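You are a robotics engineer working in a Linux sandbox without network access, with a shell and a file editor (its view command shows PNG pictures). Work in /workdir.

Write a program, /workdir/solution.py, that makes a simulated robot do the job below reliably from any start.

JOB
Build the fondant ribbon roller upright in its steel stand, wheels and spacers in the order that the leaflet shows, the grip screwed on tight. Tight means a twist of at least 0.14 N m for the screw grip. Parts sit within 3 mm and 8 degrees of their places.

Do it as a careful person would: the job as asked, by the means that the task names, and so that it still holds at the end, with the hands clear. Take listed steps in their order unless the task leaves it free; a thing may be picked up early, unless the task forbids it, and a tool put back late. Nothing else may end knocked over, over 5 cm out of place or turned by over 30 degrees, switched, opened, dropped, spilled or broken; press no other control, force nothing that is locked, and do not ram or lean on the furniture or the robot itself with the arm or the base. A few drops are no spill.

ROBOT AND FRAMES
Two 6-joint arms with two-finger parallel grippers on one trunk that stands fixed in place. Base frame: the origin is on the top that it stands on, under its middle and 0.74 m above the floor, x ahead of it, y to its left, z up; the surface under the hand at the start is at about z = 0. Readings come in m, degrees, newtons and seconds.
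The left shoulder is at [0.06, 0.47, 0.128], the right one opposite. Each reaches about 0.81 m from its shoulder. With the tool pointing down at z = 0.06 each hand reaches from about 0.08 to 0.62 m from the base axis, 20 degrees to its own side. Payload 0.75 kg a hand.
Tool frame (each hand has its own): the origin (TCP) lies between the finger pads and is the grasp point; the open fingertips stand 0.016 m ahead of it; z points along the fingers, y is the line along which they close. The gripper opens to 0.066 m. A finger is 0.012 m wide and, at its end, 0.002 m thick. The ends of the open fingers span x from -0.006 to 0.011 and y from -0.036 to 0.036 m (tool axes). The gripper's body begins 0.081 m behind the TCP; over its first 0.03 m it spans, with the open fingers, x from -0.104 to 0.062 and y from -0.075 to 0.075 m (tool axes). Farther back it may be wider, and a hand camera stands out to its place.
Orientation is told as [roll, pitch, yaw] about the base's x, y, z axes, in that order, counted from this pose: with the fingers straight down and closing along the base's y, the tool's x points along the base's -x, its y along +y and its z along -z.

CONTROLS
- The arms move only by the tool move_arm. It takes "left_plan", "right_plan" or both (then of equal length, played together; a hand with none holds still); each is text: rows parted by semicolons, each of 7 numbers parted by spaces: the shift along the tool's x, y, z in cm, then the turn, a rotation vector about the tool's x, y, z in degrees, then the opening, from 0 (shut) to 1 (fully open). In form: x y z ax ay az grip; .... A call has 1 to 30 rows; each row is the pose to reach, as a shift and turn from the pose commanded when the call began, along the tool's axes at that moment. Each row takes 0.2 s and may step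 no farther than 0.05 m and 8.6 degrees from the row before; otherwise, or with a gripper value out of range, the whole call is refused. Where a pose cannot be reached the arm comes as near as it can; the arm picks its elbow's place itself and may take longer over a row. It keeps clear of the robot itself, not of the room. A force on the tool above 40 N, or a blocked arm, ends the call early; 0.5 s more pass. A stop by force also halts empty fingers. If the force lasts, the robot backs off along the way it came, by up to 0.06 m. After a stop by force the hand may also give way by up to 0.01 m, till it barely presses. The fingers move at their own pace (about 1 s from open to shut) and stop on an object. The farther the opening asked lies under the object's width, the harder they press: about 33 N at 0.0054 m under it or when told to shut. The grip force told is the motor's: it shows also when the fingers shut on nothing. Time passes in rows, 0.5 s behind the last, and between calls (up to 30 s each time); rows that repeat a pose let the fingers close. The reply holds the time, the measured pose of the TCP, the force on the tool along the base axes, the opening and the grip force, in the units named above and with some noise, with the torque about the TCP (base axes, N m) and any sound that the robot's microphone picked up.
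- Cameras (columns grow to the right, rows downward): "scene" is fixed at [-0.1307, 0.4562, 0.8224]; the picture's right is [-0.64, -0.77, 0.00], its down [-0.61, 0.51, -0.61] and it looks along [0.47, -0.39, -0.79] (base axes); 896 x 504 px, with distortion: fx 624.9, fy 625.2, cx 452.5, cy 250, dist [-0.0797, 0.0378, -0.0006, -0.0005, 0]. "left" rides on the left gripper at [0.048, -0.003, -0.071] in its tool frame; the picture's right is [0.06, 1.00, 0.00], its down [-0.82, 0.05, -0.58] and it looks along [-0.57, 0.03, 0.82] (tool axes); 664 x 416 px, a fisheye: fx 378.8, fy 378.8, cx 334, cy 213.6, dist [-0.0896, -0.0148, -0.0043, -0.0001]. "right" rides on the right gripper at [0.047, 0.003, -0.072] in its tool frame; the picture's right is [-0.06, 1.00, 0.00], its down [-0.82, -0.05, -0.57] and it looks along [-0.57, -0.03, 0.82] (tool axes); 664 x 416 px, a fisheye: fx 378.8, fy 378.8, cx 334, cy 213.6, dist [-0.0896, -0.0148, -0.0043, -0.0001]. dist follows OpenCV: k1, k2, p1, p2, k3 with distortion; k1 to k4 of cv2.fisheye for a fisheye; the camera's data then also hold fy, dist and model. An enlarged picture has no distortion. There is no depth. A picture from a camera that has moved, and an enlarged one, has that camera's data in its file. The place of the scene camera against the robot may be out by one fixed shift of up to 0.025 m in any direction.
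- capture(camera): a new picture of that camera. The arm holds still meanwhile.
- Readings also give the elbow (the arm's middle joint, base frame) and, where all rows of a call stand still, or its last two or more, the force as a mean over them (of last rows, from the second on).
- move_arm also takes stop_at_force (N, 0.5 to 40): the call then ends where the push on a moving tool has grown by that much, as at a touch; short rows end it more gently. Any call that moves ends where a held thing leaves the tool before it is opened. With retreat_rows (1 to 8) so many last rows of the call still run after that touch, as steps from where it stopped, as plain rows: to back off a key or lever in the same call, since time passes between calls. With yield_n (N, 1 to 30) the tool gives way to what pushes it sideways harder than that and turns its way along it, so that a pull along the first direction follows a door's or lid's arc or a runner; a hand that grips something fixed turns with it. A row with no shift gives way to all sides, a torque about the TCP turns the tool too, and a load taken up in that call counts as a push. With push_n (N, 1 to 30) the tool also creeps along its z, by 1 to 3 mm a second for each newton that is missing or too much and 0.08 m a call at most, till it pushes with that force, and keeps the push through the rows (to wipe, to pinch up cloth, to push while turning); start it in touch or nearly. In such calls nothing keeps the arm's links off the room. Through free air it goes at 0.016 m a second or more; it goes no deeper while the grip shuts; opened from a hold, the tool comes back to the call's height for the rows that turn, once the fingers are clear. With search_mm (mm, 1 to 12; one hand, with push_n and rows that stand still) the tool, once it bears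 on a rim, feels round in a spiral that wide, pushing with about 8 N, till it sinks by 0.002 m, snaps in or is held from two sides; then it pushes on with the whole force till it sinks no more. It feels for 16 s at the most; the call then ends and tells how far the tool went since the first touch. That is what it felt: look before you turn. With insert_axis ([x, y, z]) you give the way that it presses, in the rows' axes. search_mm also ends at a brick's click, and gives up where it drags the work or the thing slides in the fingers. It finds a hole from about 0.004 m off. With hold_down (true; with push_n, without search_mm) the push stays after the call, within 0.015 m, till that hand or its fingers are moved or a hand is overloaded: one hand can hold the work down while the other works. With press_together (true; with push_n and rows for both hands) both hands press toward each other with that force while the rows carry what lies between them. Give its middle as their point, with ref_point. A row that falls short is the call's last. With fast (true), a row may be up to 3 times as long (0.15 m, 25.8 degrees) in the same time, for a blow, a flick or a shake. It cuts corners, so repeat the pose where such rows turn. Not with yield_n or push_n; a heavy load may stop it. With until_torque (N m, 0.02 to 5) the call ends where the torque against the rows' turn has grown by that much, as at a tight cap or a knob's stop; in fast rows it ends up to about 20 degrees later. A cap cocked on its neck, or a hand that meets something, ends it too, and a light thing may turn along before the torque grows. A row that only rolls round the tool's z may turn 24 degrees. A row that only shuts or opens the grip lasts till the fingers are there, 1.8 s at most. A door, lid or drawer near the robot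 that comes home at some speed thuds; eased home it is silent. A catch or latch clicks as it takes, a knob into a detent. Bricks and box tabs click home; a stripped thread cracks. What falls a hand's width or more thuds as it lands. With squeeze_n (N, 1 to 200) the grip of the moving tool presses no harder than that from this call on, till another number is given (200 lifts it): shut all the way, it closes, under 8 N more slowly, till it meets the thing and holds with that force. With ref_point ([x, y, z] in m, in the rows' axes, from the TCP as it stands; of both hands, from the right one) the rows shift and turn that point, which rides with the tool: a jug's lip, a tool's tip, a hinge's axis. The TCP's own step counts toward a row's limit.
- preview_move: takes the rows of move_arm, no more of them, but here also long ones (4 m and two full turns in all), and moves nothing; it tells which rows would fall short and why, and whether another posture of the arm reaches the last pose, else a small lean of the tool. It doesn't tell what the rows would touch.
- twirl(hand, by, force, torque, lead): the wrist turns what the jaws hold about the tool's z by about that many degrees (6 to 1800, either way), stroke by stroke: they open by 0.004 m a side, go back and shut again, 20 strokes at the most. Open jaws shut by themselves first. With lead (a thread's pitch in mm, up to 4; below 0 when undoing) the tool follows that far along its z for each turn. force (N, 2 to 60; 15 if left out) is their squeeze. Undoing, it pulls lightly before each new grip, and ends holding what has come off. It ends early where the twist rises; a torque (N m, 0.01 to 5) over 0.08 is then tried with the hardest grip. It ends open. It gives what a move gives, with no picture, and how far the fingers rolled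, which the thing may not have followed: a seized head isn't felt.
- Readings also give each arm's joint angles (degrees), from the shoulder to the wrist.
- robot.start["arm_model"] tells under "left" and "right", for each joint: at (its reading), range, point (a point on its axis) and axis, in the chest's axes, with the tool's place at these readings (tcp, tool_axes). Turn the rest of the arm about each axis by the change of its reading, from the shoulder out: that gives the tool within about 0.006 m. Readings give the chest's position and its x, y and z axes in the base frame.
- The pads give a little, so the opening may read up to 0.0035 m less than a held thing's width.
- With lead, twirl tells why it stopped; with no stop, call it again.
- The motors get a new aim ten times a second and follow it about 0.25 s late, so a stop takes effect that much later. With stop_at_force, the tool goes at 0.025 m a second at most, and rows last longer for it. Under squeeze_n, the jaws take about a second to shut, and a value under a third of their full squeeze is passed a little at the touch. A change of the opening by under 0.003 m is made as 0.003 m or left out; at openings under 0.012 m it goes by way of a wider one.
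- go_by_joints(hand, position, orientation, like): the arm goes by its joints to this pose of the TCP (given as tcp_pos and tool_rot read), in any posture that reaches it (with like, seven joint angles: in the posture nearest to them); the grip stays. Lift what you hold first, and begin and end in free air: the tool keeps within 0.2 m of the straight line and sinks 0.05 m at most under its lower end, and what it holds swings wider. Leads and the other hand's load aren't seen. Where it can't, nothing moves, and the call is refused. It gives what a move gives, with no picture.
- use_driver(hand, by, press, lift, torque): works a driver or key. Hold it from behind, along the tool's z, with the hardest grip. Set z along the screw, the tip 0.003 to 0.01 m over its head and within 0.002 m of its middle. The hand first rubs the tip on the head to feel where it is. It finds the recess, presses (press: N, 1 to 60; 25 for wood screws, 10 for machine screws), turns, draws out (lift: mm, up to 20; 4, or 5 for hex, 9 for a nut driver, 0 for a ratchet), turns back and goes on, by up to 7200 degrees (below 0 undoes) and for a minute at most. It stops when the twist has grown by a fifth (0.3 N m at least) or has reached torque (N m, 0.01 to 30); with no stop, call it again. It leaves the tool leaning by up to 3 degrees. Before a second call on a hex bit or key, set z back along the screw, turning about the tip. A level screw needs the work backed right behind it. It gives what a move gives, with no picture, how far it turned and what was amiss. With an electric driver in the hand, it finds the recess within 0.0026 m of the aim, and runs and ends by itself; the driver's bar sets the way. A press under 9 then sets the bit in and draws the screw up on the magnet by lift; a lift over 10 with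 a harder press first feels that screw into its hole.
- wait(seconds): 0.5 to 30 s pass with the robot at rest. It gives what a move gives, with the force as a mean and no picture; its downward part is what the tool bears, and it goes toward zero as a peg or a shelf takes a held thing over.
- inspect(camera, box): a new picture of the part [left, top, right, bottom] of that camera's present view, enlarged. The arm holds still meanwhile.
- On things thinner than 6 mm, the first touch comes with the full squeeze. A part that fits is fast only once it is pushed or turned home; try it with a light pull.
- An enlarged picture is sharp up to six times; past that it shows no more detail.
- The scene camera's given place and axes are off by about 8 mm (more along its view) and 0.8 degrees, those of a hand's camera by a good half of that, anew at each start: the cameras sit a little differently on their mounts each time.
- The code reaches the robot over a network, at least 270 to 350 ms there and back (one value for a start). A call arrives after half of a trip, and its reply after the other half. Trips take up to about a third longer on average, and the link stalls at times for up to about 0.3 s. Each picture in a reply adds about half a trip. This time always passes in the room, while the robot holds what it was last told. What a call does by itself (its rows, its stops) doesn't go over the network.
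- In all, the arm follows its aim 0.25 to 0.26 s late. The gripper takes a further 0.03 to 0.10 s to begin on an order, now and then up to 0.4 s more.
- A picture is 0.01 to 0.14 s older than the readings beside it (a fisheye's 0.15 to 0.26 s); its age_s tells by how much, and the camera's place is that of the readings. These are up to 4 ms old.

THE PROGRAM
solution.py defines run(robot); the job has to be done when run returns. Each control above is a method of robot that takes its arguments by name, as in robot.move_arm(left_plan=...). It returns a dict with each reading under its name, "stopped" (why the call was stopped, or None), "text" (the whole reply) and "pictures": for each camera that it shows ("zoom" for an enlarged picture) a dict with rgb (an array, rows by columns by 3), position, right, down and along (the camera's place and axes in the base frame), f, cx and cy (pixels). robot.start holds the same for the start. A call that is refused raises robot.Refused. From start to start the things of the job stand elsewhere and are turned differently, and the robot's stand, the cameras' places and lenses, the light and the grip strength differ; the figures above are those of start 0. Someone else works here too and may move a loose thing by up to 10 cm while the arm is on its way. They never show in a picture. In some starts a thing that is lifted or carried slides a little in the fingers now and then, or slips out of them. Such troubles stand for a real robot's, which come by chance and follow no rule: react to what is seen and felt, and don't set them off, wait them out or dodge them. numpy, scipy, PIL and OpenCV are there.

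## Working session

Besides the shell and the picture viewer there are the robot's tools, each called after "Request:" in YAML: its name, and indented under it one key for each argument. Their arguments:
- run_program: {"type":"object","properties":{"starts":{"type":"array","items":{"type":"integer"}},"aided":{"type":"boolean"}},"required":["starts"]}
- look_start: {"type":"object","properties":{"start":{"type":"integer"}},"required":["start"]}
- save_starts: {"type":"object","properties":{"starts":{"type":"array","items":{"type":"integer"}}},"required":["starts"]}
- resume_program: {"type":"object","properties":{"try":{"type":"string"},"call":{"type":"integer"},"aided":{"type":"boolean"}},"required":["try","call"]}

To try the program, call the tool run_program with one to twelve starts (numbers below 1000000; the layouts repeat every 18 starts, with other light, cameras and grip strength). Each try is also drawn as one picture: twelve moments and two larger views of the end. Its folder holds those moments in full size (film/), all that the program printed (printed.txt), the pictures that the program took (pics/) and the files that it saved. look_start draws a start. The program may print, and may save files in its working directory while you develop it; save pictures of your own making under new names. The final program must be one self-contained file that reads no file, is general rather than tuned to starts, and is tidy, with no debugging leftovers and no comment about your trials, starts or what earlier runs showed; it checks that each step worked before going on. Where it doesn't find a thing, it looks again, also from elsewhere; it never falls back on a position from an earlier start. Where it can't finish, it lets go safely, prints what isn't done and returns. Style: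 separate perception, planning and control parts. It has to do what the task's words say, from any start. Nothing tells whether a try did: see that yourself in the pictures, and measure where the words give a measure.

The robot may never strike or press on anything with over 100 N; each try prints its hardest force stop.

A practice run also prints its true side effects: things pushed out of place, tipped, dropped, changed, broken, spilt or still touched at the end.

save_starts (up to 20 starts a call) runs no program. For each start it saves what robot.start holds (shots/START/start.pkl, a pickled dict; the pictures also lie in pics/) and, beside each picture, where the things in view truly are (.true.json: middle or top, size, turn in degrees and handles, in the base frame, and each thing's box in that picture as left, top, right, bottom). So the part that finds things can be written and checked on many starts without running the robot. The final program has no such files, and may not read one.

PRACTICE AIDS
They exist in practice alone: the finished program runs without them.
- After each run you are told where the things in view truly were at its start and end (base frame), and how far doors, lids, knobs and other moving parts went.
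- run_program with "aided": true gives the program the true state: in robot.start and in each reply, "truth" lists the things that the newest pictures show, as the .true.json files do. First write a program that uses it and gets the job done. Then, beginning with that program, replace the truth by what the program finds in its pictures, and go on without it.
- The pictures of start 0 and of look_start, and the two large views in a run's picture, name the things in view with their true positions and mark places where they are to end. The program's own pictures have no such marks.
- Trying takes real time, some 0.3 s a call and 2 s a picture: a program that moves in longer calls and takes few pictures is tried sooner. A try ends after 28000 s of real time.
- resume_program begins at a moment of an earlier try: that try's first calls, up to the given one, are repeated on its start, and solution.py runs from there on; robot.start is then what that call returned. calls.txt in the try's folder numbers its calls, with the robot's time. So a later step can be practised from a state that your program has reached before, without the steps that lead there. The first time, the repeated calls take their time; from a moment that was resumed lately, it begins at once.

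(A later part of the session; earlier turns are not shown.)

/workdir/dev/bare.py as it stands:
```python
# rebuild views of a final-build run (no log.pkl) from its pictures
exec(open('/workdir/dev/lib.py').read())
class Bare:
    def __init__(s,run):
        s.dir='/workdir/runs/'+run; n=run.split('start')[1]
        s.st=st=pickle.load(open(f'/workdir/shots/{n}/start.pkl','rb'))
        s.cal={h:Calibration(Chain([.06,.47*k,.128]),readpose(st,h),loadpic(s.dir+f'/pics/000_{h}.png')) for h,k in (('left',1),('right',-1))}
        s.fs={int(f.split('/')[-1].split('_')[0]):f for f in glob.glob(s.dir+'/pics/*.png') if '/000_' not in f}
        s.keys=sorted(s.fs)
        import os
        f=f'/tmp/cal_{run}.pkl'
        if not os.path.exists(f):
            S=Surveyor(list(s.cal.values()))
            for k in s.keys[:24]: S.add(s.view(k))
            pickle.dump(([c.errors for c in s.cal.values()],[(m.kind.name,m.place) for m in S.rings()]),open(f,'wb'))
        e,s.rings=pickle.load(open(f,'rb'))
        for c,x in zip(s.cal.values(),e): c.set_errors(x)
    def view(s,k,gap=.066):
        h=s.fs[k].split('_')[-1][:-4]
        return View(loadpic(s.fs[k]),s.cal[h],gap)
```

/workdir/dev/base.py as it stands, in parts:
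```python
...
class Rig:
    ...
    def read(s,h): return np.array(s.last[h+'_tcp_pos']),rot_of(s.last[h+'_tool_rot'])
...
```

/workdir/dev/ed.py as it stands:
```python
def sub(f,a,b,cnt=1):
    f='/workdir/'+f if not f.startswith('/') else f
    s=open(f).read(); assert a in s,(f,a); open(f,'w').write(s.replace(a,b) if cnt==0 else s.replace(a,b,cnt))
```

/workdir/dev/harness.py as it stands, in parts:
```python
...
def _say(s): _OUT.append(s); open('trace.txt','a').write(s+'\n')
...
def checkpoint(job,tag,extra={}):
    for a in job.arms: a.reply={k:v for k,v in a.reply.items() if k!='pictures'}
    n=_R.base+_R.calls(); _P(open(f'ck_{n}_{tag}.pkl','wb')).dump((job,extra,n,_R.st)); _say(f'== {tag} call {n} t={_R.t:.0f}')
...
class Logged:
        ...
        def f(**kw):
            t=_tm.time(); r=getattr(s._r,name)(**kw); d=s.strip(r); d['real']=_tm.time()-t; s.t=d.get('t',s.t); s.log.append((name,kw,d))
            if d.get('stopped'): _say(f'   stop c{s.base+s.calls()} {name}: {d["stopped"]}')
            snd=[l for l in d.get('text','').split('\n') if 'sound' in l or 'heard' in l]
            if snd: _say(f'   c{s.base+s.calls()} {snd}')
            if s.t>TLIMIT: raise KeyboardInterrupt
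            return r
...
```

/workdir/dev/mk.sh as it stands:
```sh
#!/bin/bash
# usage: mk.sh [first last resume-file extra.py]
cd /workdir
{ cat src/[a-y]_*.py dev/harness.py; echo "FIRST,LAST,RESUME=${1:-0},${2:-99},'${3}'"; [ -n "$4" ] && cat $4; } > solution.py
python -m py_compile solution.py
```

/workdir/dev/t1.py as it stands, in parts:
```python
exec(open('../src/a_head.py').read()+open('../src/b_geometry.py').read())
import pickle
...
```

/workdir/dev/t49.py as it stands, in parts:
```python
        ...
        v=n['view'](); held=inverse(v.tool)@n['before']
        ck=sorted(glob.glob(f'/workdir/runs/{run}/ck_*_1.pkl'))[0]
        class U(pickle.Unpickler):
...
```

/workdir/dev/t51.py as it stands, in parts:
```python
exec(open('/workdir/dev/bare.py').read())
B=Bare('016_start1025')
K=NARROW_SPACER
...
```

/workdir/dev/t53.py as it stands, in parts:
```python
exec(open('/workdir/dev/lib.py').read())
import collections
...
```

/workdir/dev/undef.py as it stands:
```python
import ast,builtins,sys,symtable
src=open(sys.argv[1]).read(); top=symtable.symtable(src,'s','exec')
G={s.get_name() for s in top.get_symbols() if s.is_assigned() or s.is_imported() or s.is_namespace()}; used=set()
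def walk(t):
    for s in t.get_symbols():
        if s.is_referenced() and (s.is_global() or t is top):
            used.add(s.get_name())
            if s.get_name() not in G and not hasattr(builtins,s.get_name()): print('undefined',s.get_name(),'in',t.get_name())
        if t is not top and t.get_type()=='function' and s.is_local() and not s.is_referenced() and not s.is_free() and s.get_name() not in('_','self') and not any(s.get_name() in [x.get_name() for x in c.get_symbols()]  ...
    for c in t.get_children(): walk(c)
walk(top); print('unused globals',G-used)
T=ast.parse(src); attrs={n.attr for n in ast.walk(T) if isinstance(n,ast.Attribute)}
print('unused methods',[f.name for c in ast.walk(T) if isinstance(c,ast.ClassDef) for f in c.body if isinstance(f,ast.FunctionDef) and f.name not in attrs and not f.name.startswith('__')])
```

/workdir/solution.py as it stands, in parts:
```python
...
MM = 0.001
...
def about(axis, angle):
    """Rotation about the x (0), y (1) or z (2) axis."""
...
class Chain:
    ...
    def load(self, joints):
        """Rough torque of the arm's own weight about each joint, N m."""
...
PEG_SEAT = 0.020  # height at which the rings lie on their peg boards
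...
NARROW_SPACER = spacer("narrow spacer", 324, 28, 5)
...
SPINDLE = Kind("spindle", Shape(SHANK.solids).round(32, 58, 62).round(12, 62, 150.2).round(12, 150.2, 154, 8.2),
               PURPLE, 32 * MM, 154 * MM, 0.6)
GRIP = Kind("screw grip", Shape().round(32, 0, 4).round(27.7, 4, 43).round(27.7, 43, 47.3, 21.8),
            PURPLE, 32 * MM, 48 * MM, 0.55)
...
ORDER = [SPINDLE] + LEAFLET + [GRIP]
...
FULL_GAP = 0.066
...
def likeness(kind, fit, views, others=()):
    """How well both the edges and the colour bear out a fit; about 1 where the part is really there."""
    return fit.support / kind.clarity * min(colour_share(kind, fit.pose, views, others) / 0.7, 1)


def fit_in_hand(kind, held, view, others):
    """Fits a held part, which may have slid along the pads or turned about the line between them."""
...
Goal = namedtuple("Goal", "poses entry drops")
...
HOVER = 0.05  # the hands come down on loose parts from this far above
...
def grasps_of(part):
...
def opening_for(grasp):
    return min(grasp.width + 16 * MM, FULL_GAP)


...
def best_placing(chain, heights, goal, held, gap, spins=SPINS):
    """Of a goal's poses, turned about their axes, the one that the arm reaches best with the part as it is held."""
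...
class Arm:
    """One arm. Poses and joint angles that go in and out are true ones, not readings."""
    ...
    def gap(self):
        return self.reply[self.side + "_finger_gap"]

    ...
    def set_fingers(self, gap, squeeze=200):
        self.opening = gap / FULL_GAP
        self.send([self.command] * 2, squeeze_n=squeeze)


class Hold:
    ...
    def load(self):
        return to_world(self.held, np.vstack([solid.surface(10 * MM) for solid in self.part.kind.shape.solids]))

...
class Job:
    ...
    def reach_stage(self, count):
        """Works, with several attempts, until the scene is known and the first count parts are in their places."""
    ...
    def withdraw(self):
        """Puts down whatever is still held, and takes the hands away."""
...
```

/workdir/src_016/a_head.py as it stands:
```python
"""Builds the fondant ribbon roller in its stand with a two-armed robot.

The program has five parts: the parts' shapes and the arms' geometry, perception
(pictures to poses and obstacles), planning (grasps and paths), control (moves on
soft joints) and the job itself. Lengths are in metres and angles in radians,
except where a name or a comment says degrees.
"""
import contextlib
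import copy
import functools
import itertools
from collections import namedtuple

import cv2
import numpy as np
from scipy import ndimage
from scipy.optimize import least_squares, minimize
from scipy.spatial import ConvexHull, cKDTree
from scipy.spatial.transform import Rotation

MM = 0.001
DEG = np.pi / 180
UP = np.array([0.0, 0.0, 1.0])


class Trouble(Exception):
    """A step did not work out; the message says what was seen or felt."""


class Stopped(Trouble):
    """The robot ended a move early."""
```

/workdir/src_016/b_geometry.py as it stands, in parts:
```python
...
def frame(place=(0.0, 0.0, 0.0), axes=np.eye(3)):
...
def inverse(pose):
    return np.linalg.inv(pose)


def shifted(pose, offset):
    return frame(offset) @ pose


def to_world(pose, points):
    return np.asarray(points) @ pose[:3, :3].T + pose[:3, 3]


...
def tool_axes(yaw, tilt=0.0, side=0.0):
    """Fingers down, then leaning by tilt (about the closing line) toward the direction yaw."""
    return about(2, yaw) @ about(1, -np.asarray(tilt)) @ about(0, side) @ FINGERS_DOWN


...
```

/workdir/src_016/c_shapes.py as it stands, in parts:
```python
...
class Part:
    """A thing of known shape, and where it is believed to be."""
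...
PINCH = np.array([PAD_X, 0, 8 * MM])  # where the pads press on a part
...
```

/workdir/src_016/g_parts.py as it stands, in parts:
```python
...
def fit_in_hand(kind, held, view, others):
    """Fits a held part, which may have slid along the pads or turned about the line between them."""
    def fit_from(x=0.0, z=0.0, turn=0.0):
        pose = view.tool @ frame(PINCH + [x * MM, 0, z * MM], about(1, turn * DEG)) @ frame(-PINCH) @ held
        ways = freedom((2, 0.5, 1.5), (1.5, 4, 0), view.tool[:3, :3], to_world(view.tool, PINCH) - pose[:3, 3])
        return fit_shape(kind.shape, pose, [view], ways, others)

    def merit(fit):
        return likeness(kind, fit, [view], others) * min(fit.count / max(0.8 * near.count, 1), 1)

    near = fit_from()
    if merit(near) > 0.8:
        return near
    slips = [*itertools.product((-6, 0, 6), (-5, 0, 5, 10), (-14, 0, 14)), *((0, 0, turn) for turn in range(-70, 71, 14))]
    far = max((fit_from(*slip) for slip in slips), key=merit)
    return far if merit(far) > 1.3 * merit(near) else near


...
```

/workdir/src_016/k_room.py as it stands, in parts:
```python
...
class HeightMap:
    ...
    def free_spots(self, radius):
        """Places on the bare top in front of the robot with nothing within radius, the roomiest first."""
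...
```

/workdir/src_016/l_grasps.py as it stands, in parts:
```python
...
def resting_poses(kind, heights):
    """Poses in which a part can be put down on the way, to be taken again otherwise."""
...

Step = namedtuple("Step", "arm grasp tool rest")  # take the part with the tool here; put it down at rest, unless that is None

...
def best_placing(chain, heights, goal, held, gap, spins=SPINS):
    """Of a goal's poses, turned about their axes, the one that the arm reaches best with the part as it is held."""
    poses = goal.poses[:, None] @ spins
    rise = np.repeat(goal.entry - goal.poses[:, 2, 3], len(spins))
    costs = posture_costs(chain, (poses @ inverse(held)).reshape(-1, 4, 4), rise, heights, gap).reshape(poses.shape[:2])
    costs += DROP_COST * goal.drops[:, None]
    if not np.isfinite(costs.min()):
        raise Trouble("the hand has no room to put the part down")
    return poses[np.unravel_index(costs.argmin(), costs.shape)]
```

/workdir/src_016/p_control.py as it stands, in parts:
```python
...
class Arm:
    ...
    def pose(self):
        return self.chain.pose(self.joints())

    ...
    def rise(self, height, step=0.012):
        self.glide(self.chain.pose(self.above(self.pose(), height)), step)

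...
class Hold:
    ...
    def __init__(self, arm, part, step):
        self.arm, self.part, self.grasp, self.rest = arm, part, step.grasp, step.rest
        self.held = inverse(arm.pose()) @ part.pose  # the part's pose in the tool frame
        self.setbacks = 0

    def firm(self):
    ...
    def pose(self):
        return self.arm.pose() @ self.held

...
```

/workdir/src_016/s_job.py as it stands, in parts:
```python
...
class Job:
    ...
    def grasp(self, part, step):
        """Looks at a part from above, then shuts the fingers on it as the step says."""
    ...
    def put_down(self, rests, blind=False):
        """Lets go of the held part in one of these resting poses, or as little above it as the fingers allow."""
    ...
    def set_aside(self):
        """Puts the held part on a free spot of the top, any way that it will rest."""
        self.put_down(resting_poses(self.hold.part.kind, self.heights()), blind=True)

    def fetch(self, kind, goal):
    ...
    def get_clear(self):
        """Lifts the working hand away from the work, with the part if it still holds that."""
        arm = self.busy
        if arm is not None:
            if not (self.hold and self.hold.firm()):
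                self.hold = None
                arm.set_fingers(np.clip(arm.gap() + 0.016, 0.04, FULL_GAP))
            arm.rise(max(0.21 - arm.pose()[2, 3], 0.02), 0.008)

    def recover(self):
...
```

```bash
cd /workdir; export OMP_NUM_THREADS=1 OPENBLAS_NUM_THREADS=1
python - <<'EOF'
exec(open('dev/ed.py').read())
sub('src/a_head.py','''class Stopped(Trouble):
    """The robot ended a move early."""
''','''class Stopped(Trouble):
    """The robot ended a move early."""


class NoRoom(Trouble):
    """The hand cannot bring the held part to any of the poses asked for."""
''')
sub('src/g_parts.py','''    near = fit_from()
''','''    def credible(fit):  # a ring seen edge on meets some edges in any picture, so a wide turn has to fit well
        turned = fit.pose[:3, 2] @ near.pose[:3, 2] < np.cos(20 * DEG)
        return merit(fit) > max(1.3 * merit(near), 0.72 * turned)

    near = fit_from()
''')
sub('src/g_parts.py','''    far = max((fit_from(*slip) for slip in slips), key=merit)
    return far if merit(far) > 1.3 * merit(near) else near
''','''    return max(filter(credible, (fit_from(*slip) for slip in slips)), key=merit, default=near)
''')
sub('src/l_grasps.py','''raise Trouble("the hand has no room to put the part down")''','''raise NoRoom("the hand has no room to put the part down")''')
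sub('src/l_grasps.py','''Step = namedtuple(''','''def hanging_poses(kind, held, heights):
    """Poses in which a held part just touches the top while the fingers point straight down."""
    part = Part(kind, frame(axes=tool_axes(0)) @ held)
    corners = part.corners()
    foot = np.r_[corners[:, :2].mean(0), corners[:, 2].min()]
    return [shifted(part.pose, spot - foot) for spot in heights.free_spots(kind.width / 2)]


Step = namedtuple(''')
sub('src/p_control.py','''        self.held = inverse(arm.pose()) @ part.pose  # the part's pose in the tool frame
''','''        self.held = inverse(arm.pose()) @ part.pose  # the part's pose in the tool frame
        self.held[1, 3] -= to_world(self.held, to_world(self.grasp.pose, PINCH) * UP)[1]  # shutting fingers centre it
''')
sub('src/s_job.py','''        """Puts the held part on a free spot of the top, any way that it will rest."""
        self.put_down(resting_poses(self.hold.part.kind, self.heights()), blind=True)
''','''        """Puts the held part on a free spot of the top: any way that it will rest, or else as it hangs in the fingers."""
        kind, heights = self.hold.part.kind, self.heights()
        try:
            self.put_down(resting_poses(kind, heights), blind=True)
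        except NoRoom:
            self.put_down(hanging_poses(kind, self.hold.held, heights), blind=True)
''')
sub('src/s_job.py','''            arm.rise(max(0.21 - arm.pose()[2, 3], 0.02), 0.008)
''','''            if arm.pose()[2, 3] < 0.2:
                arm.rise(0.22 - arm.pose()[2, 3], 0.008)
''')
EOF
for r in 012_start62 012_start68 012_start71 012_start67; do echo $r; grep -A7 -B3 "^!!" runs/$r/trace.txt | cut -c1-200 | head -42; done
```

```text
012_start62
   stop c200 move_arm: stopped in row 4 (right hand): the force on the tool changed by as much as was asked; the commanded pose now lies on the row's line, as far along as the tool got
 hand #41 c202 medium lk 0.83 sup 0.62/58 moved [-0.1 -0.2  0.2] [-0.4  0.4  0. ] 
 in  miss=[-0.5  2.1 63.2] drop=11.0
!! the medium spacer did not go onto the rod @['mount', 'onto_rod']
== trouble call 202 t=490
 hand #42 c205 medium lk 0.85 sup 0.63/58 moved [ 0.1  0.1 -0.1] [ 0.2 -0.2 -0. ] 
 tip #43 c205  lk 0.25 sup 0.25/46 moved [-0.8 -0.3  0. ] [0. 0. 0.] 
 hand #44 c207 medium lk 0.86 sup 0.65/59 moved [-0.   0.1 -0. ] [-0.2 -0.3 -0.1] 
 over  miss=[-0.2 -0.2 -1.2] turn=[ 0.   0.1 -0.2]
   stop c210 move_arm: stopped in row 3 (right hand): the force on the tool changed by as much as was asked; the commanded pose now lies on the row's line, as far along as the tool got
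 hand #45 c212 medium lk 0.85 sup 0.63/60 moved [ 0. -0.  0.] [-0.1  0.1  0. ] 
--
   stop c325 move_arm: stopped in row 3 (left hand): the force on the tool changed by as much as was asked; the commanded pose now lies on the row's line, as far along as the tool got
 hand #77 c327 wavy w lk 0.90 sup 0.50/116 moved [-0.1 -0.  -0. ] [-0.1  0.6  0. ] 
 in  miss=[ 1.4 -0.9 19.8] drop=3.0
!! the wavy wheel did not go onto the rod @['mount', 'onto_rod']
== trouble call 327 t=757
 hand #78 c330 wavy w lk 0.84 sup 0.46/118 moved [0.1 0.  0. ] [ 0.2 -0.7 -0. ] 
 tip #79 c330  lk 0.67 sup 0.67/30 moved [0.2 0.7 0. ] [0. 0. 0.] 
 hand #80 c332 wavy w lk 0.91 sup 0.50/115 moved [-0.   0.   0.1] [ 0.1 -0.2 -0. ] 
 over  miss=[-0.3 -0.3 -1.8] turn=[0.2 0.2 0.1]
   stop c334 move_arm: stopped in row 4 (left hand): the force on the tool changed by as much as was asked; the commanded pose now lies on the row's line, as far along as the tool got
 hand #81 c336 wavy w lk 0.88 sup 0.48/97 moved [ 0.   0.  -0.1] [0.  0.1 0. ] 
--
 down  miss=[ 1.2  0.5 -0.8]
 take #92 c381 screw  lk 1.03 sup 0.57/107 moved [ 0.  -1.6 -0.2] [-0.5 -0.5  0.6] arm=right tilt=43.0 rest=True
 shut  miss=[-0.2  0.6 -0.6] gap=0.0265
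!! the arm has no free way @['screw_on_grip', 'fetch', 'put_down', 'travel', 'route']
== trouble call 387 t=893
!! the arm has no free way @['screw_on_grip', 'over_rod', 'look_past', 'travel', 'route']
== trouble call 388 t=898
!! the arm has no free way @['screw_on_grip', 'over_rod', 'look_past', 'travel', 'route']
== trouble call 389 t=902
 down  miss=[ 0.7 -0.4 -1.3]
 map  parts=1 views=24 odd=[('screw grip', ([  62.4, -280.4,    0. ]), ([0., 0., 1.]))]
 take #93 c449 screw  lk 1.05 sup 0.58/127 moved [-1.3 -0.3  0. ] [ 0.  0. -0.] arm=right tilt=20.0 rest=True
 shut  miss=[0.2 0.5 0.2] gap=0.0259
 hand #94 c457 screw  lk 1.11 sup 0.61/97 moved [-0.2 -0.9 -0.6] [-0.3 -0.   0.1] 
 down  miss=[-0.8  0.  -0. ]
--
== over call 478 t=1120
 in  miss=[0.6 0.4 1.3] force=[9.6, -18.1, 7.3]
012_start68
   stop c143 move_arm: stopped in row 4 (left hand): the force on the tool changed by as much as was asked; the commanded pose now lies on the row's line, as far along as the tool got
 hand #25 c145 narrow lk 0.82 sup 0.61/60 moved [ 0.1 -0.1 -0.3] [-2.2 -0.5  0. ] 
 in  miss=[-0.3 -0.4 62.1] drop=20.0
!! the narrow spacer did not go onto the rod @['mount', 'onto_rod']
== trouble call 145 t=331
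 hand #26 c148 narrow lk 0.86 sup 0.64/60 moved [ 0.1  0.  -0.5] [ 0.  -0.4  0. ] 
 tip #27 c148  lk 0.43 sup 0.43/47 moved [-1.3 -0.2  0. ] [0. 0. 0.] 
 hand #28 c150 narrow lk 0.77 sup 0.58/62 moved [ 0.  -0.1 -0.1] [-0.4  1.6  0. ] 
 over  miss=[ 0.1 -0.4  0.2] turn=[-0.6 -0.4 -0.1]
 hand #29 c155 narrow lk 0.68 sup 0.51/33 moved [-0.2  0.1  0.8] [ 0.  -0.4  0. ] 
 in  miss=[-0.6 -1.6  3. ] drop=15.0
--
== over call 373 t=799
 in  miss=[-1.2 -0.6  1.4] force=[7.4, -8.4, 16.8]
   stop c375 move_arm: stopped in row 15 (left hand): the held thing left the tool; the commanded pose is now the measured one
!! the left arm stopped: stopped in row 15 (left hand): the held thing left the tool; the commanded pose is now the measured one @['screw_on_grip', 'screw_down', 'screw', 'follow', 'send']
== trouble call 378 t=810
 rate  score=0.3973 at=[349.7 114.7 147. ] z=[0. 0. 1.] kind=screw grip
 rate  score=0.3862 at=[352.1 117.9 150. ] z=[0. 0. 1.] kind=screw grip
 rate  score=0.4759 at=[352.3 118.1 153. ] z=[0. 0. 1.] kind=screw grip
 rate  score=0.6066 at=[351.9 117.6 156. ] z=[0. 0. 1.] kind=screw grip
 map  parts=1 views=24 odd=[('screw grip', ([351.9, 117.6, 156. ]), ([0., 0., 1.]))]
 take #87 c433 screw  lk 0.49 sup 0.27/166 moved [-0.9 -0.9  0. ] [ 0.  0. -0.] arm=left tilt=0.0 rest=False
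012_start71
 shut  miss=[ 0.1  0.2 -0.1] gap=0.0257
 hand #76 c297 screw  lk 0.90 sup 0.50/74 moved [-0.2  0.4  0.5] [ 0.2 -0.2  0.2] 
 down  miss=[-0.  -2.6  3.1]
!! the arm has no free way @['screw_on_grip', 'fetch', 'grasp', 'look_at', 'travel', 'route']
== trouble call 301 t=697
 map  parts=1 views=24 odd=[('screw grip', ([ 42.7, 175.3,  16.8]), ([ 0.7, -0.7, -0.1]))]
 take #77 c355 screw  lk 0.82 sup 0.45/109 moved [ 0.6 -0.2  0.2] [-0.5 -0.5 -0.1] arm=left tilt=43.0963 rest=True
 shut  miss=[-0.2  0.3 -1. ] gap=0.0257
 hand #78 c361 screw  lk 0.90 sup 0.50/86 moved [-1.5  2.4 -0.8] [ 1.1  1.2 -0. ] 
 down  miss=[ 0.2 -1.5  2.8]
 take #79 c367 screw  lk 0.70 sup 0.38/166 moved [1.1 0.6 0. ] [0. 0. 0.] arm=left tilt=0.0 rest=False
--
== over call 376 t=891
 in  miss=[1.5 0.  1.7] force=[7.4, -12.5, 3.1]
   stop c378 move_arm: stopped in row 16 (left hand): the held thing left the tool; the commanded pose is now the measured one
!! the left arm stopped: stopped in row 16 (left hand): the held thing left the tool; the commanded pose is now the measured one @['screw_on_grip', 'screw_down', 'screw', 'follow', 'send']
== trouble call 381 t=902
 rate  score=0.33 at=[295.8  68.7 147. ] z=[0. 0. 1.] kind=screw grip
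 rate  score=0.3101 at=[300.6  72.5 150. ] z=[0. 0. 1.] kind=screw grip
 rate  score=0.3701 at=[300.4  72.  153. ] z=[0. 0. 1.] kind=screw grip
 rate  score=0.459 at=[300.2  71.9 156. ] z=[0. 0. 1.] kind=screw grip
 rate  score=0.5816 at=[300.3  71.5 159. ] z=[0. 0. 1.] kind=screw grip
 rate  score=0.5468 at=[299.8  71.6 160.7] z=[0. 0. 1.] kind=screw grip
012_start67
   stop c122 move_arm: stopped in row 3 (left hand): the force on the tool changed by as much as was asked; the commanded pose now lies on the row's line, as far along as the tool got
 hand #21 c124 edge w lk 1.09 sup 0.58/113 moved [-0. -0. -0.] [-0.   0.1 -0. ] 
 in  miss=[-1.8 -0.4 68.2] drop=20.0
!! the edge wheel did not go onto the rod @['mount', 'onto_rod']
== trouble call 124 t=310
 hand #22 c127 edge w lk 1.01 sup 0.54/112 moved [ 0.  -0.1 -0.1] [ 0.2 -0.4  0.1] 
 tip #23 c127  lk 0.36 sup 0.36/46 moved [-0.8 -0.4  0. ] [0. 0. 0.] 
 hand #24 c129 edge w lk 1.09 sup 0.58/112 moved [0.  0.1 0.1] [-0.2  0.3 -0.1] 
 over  miss=[-0.   1.   0.8] turn=[ 0.2 -0.4  0.1]
   stop c134 move_arm: stopped in row 3 (left hand): the force on the tool changed by as much as was asked; the commanded pose now lies on the row's line, as far along as the tool got
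 hand #25 c136 edge w lk 1.08 sup 0.57/112 moved [-0. -0. -0.] [-0.1  0.1 -0. ] 
 in  miss=[-0.1 -1.2 69.9] drop=20.0
!! the edge wheel did not go onto the rod @['mount', 'onto_rod']
== trouble call 136 t=327
 hand #26 c139 edge w lk 1.02 sup 0.54/113 moved [0.  0.1 0. ] [ 0.3 -0.3  0.1] 
 tip #27 c139  lk 0.39 sup 0.39/46 moved [-1.  -0.7  0. ] [0. 0. 0.] 
 hand #28 c141 edge w lk 1.09 sup 0.58/112 moved [-0.  -0.1 -0. ] [-0.3  0.2 -0.1] 
 over  miss=[ 0.6 -0.4 -5.1] turn=[ 0.4 -0.4 -0.1]
   stop c146 move_arm: stopped in row 3 (left hand): the force on the tool changed by as much as was asked; the commanded pose now lies on the row's line, as far along as the tool got
 hand #29 c148 edge w lk 1.04 sup 0.55/96 moved [-0.  0. -0.] [ 0.   0.1 -0. ] 
--
   stop c230 move_arm: stopped in row 2 (left hand): the force on the tool changed by as much as was asked; the commanded pose now lies on the row's line, as far along as the tool got
 hand #56 c232 stitch lk 0.83 sup 0.34/166 moved [-0.   0.1  0.1] [-0.2 -0.  -0. ] 
 in  miss=[-0.9 -1.4 55.2] drop=3.0
!! the stitch wheel did not go onto the rod @['mount', 'onto_rod']
== trouble call 232 t=541
 hand #57 c235 stitch lk 0.76 sup 0.31/164 moved [-0.1  0.2  0.1] [ 0.7 -0.3  0.1] 
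 tip #58 c235  lk 0.38 sup 0.38/45 moved [-1.3 -0.9  0. ] [0. 0. 0.] 
 hand #59 c237 stitch lk 0.81 sup 0.33/167 moved [ 0.1 -0.2 -0.1] [-1.1 -0.3 -0. ] 
 over  miss=[ 0.6 -0.   0.5] turn=[-0.1 -0.1  0.1]
   stop c239 move_arm: stopped in row 3 (left hand): the force on the tool changed by as much as was asked; the commanded pose now lies on the row's line, as far along as the tool got
 hand #60 c241 stitch lk 0.83 sup 0.34/165 moved [ 0.1 -0.1 -0. ] [-0.1 -0.2  0. ] 
 in  miss=[-0.8 -1.6 54. ] drop=3.0
!! the stitch wheel did not go onto the rod @['mount', 'onto_rod']
== trouble call 241 t=560
 hand #61 c244 stitch lk 0.82 sup 0.34/164 moved [-0.1  0.2  0.1] [1.3 0.3 0. ] 
 tip #62 c244  lk 0.43 sup 0.43/46 moved [-1.1 -0.9  0. ] [0. 0. 0.] 
 hand #63 c246 stitch lk 0.84 sup 0.34/165 moved [ 0.1 -0.2 -0.1] [-1.2 -0.3 -0. ] 
 over  miss=[-0.1 -0.2 -0. ] turn=[ 0.1 -0.   0.1]
   stop c248 move_arm: stopped in row 2 (left hand): the force on the tool changed by as much as was asked; the commanded pose now lies on the row's line, as far along as the tool got
 hand #64 c250 stitch lk 0.80 sup 0.33/166 moved [ 0.  0. -0.] [-0.3  0.4 -0. ] 
 in  miss=[-1.3 -1.3 57.6] drop=3.0
```

```bash
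cd /workdir; export OMP_NUM_THREADS=1 OPENBLAS_NUM_THREADS=1
cat > dev/x_drop.py <<'EOF'
TLIMIT=2000
def dev_run(robot):
    seed=int(abs(sum(robot.start['left_contact_force'])*1000+robot.start['left_tcp_pos'][0]*1e5+robot.start['right_tcp_pos'][1]*1e5))
    rng=np.random.default_rng(seed); job=Job(robot)
    todo=set(rng.choice(np.arange(1,14),4,replace=False,p=np.array([1.5,2,2,2,2,1.5,.5,.5,.5,2,1.5,.5,1.5])/18).tolist()); _say(f'drops at {todo}'); print('drops at',sorted(todo))
    plain=Arm.follow
    def follow(arm,path,*a,**k):
        import sys
        stage=len(job.scene.built)+1 if job.scene else 0
        if job.hold and job.hold.arm is arm and stage in todo and sys._getframe(1).f_code.co_name=='travel':
            todo.discard(stage); n=max(int(len(path)*rng.uniform(0,.75)),1)
            plain(arm,path[:n]); _say(f'DROP {job.hold.part.kind.name} at {job.hold.pose()[:3,3]/MM}'); print('DROP',job.hold.part.kind.name)
            arm.set_fingers(min(arm.gap()+.008,FULL_GAP)); arm.set_fingers(0.0)
            raise Stopped('slip')
        return plain(arm,path,*a,**k)
    Arm.follow=follow
    for k in range(max(todo)+1):
        job.reach_stage(k); checkpoint(job,str(k))
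    job.withdraw(); print('DONE')
EOF
bash dev/mk.sh 0 99 "" dev/x_drop.py; python dev/undef.py solution.py | grep -v "unused local" | head; python - <<'EOF'
exec(open('/workdir/dev/bare.py').read())
B=Bare('016_start1025'); K=NARROW_SPACER
for y in (0,3.03):
    held=frame([.00329,y*MM,.00968],inverse([g for g in grasps_of(Part(K,frame([0,0,PEG_SEAT]))) if g.pose[0,2]>.45][0].pose)[:3,:3])
    v=B.view(158,.0266); f=fit_in_hand(K,held,v,()); print(y,likeness(K,f,[v]),f.pose[:3,2])
# hanging poses
class U(pickle.Unpickler):
    def persistent_load(s,p): return None if p[0]=='robot' else globals()[p[1]]
for run in ('015_start72','015_start80'):
  job=U(open(sorted(glob.glob(f'/workdir/runs/{run}/ck_*_1.pkl'))[0],'rb')).load()[0]; H=job.scene.heights()
  for K in (NARROW_SPACER,ORDER[2],GRIP,SPINDLE):
    out=[]
    for g in grasps_of(Part(K,frame()))[::4]:
      for turn in (0,55):
        held=frame(PINCH,about(1,turn*DEG))@frame(-PINCH)@inverse(g.pose); r=''
        for rests in (resting_poses(K,H),hanging_poses(K,held,H)):
            drops=np.repeat(np.arange(5)*4*MM,len(rests)); poses=shifted(np.reshape(rests*5,(-1,4,4)),np.outer(drops,UP))
            try: best_placing(job.chains[0],H,Goal(poses,poses[:,2,3]+HOVER,drops),held,opening_for(g)); r+='+'
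            except NoRoom: r+='-'
        out.append(r)
    print(run,K.name,' '.join(out))
EOF
```

```text
unused globals {'_os', 'run', 'yaw'}
unused methods ['undone', 'persistent_id', 'persistent_load']
0 0.9987500425266768 [0.01 0.01 1.  ]
3.03 0.4698468132868589 [-0.04 -0.02  1.  ]Traceback (most recent call last):
  File "<stdin>", line 10, in <module>
AttributeError: Can't get attribute 'Refused' on <module '__main__' from '<stdin>'>
```

```bash
cd /workdir; export OMP_NUM_THREADS=1 OPENBLAS_NUM_THREADS=1
cat >> dev/lib.py <<'EOF'
class Refused(Exception): pass
class _U(pickle.Unpickler):
    def persistent_load(s,p): return None if p[0]=='robot' else globals()[p[1]]
def loadjob(run,tag='1'): return _U(open(sorted(glob.glob(f'/workdir/runs/{run}/ck_*_{tag}.pkl'))[0],'rb')).load()[0]
EOF
cat > dev/t54.py <<'EOF'
exec(open('/workdir/dev/lib.py').read())
for run in ('015_start72','015_start80'):
  job=loadjob(run); H=job.scene.heights()
  for K in (NARROW_SPACER,ORDER[2],GRIP,SPINDLE):
    out=[]
    for g in grasps_of(Part(K,frame()))[::4]:
      for turn in (0,55):
        held=frame(PINCH,about(1,turn*DEG))@frame(-PINCH)@inverse(g.pose); r=''
        for rests in (resting_poses(K,H),hanging_poses(K,held,H)):
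            drops=np.repeat(np.arange(5)*4*MM,len(rests)); poses=shifted(np.reshape(rests*5,(-1,4,4)),np.outer(drops,UP))
            try: best_placing(job.chains[0],H,Goal(poses,poses[:,2,3]+HOVER,drops),held,opening_for(g)); r+='+'
            except NoRoom: r+='-'
        out.append(r)
    print(run,K.name,' '.join(out))
EOF
time python dev/t54.py
```

```text
015_start72 narrow spacer ++ ++ ++ ++ ++ ++ ++ -+ ++ ++ ++ -+ ++ -+ ++ ++ ++ -+ -+ -+
015_start72 edge wheel ++ ++ ++ ++ ++ ++ ++ -+ ++ ++ ++ -+ ++ -+ ++ ++ ++ -+ -+ -+
015_start72 screw grip ++ ++ ++ ++ ++ ++ ++ ++ ++ ++ ++ ++ ++ ++ ++ ++ ++ ++ ++ ++ ++ ++ ++ ++ ++ ++ ++ ++
015_start72 spindle ++ ++ ++ ++ ++ ++ ++ ++ ++ ++ ++ ++
015_start80 narrow spacer ++ ++ ++ ++ ++ ++ ++ -+ ++ ++ ++ -+ ++ -+ ++ ++ ++ -+ -+ -+
015_start80 edge wheel ++ ++ ++ ++ ++ ++ ++ -+ ++ ++ ++ -+ ++ -+ ++ ++ ++ -+ -+ -+
015_start80 screw grip ++ ++ ++ ++ ++ ++ ++ ++ ++ ++ ++ ++ ++ ++ ++ ++ ++ ++ ++ ++ ++ ++ ++ ++ ++ ++ ++ ++
015_start80 spindle ++ ++ ++ ++ ++ ++ ++ ++ ++ ++ ++ ++
real	1m6.726s
user	0m59.820s
sys	0m1.805s
```

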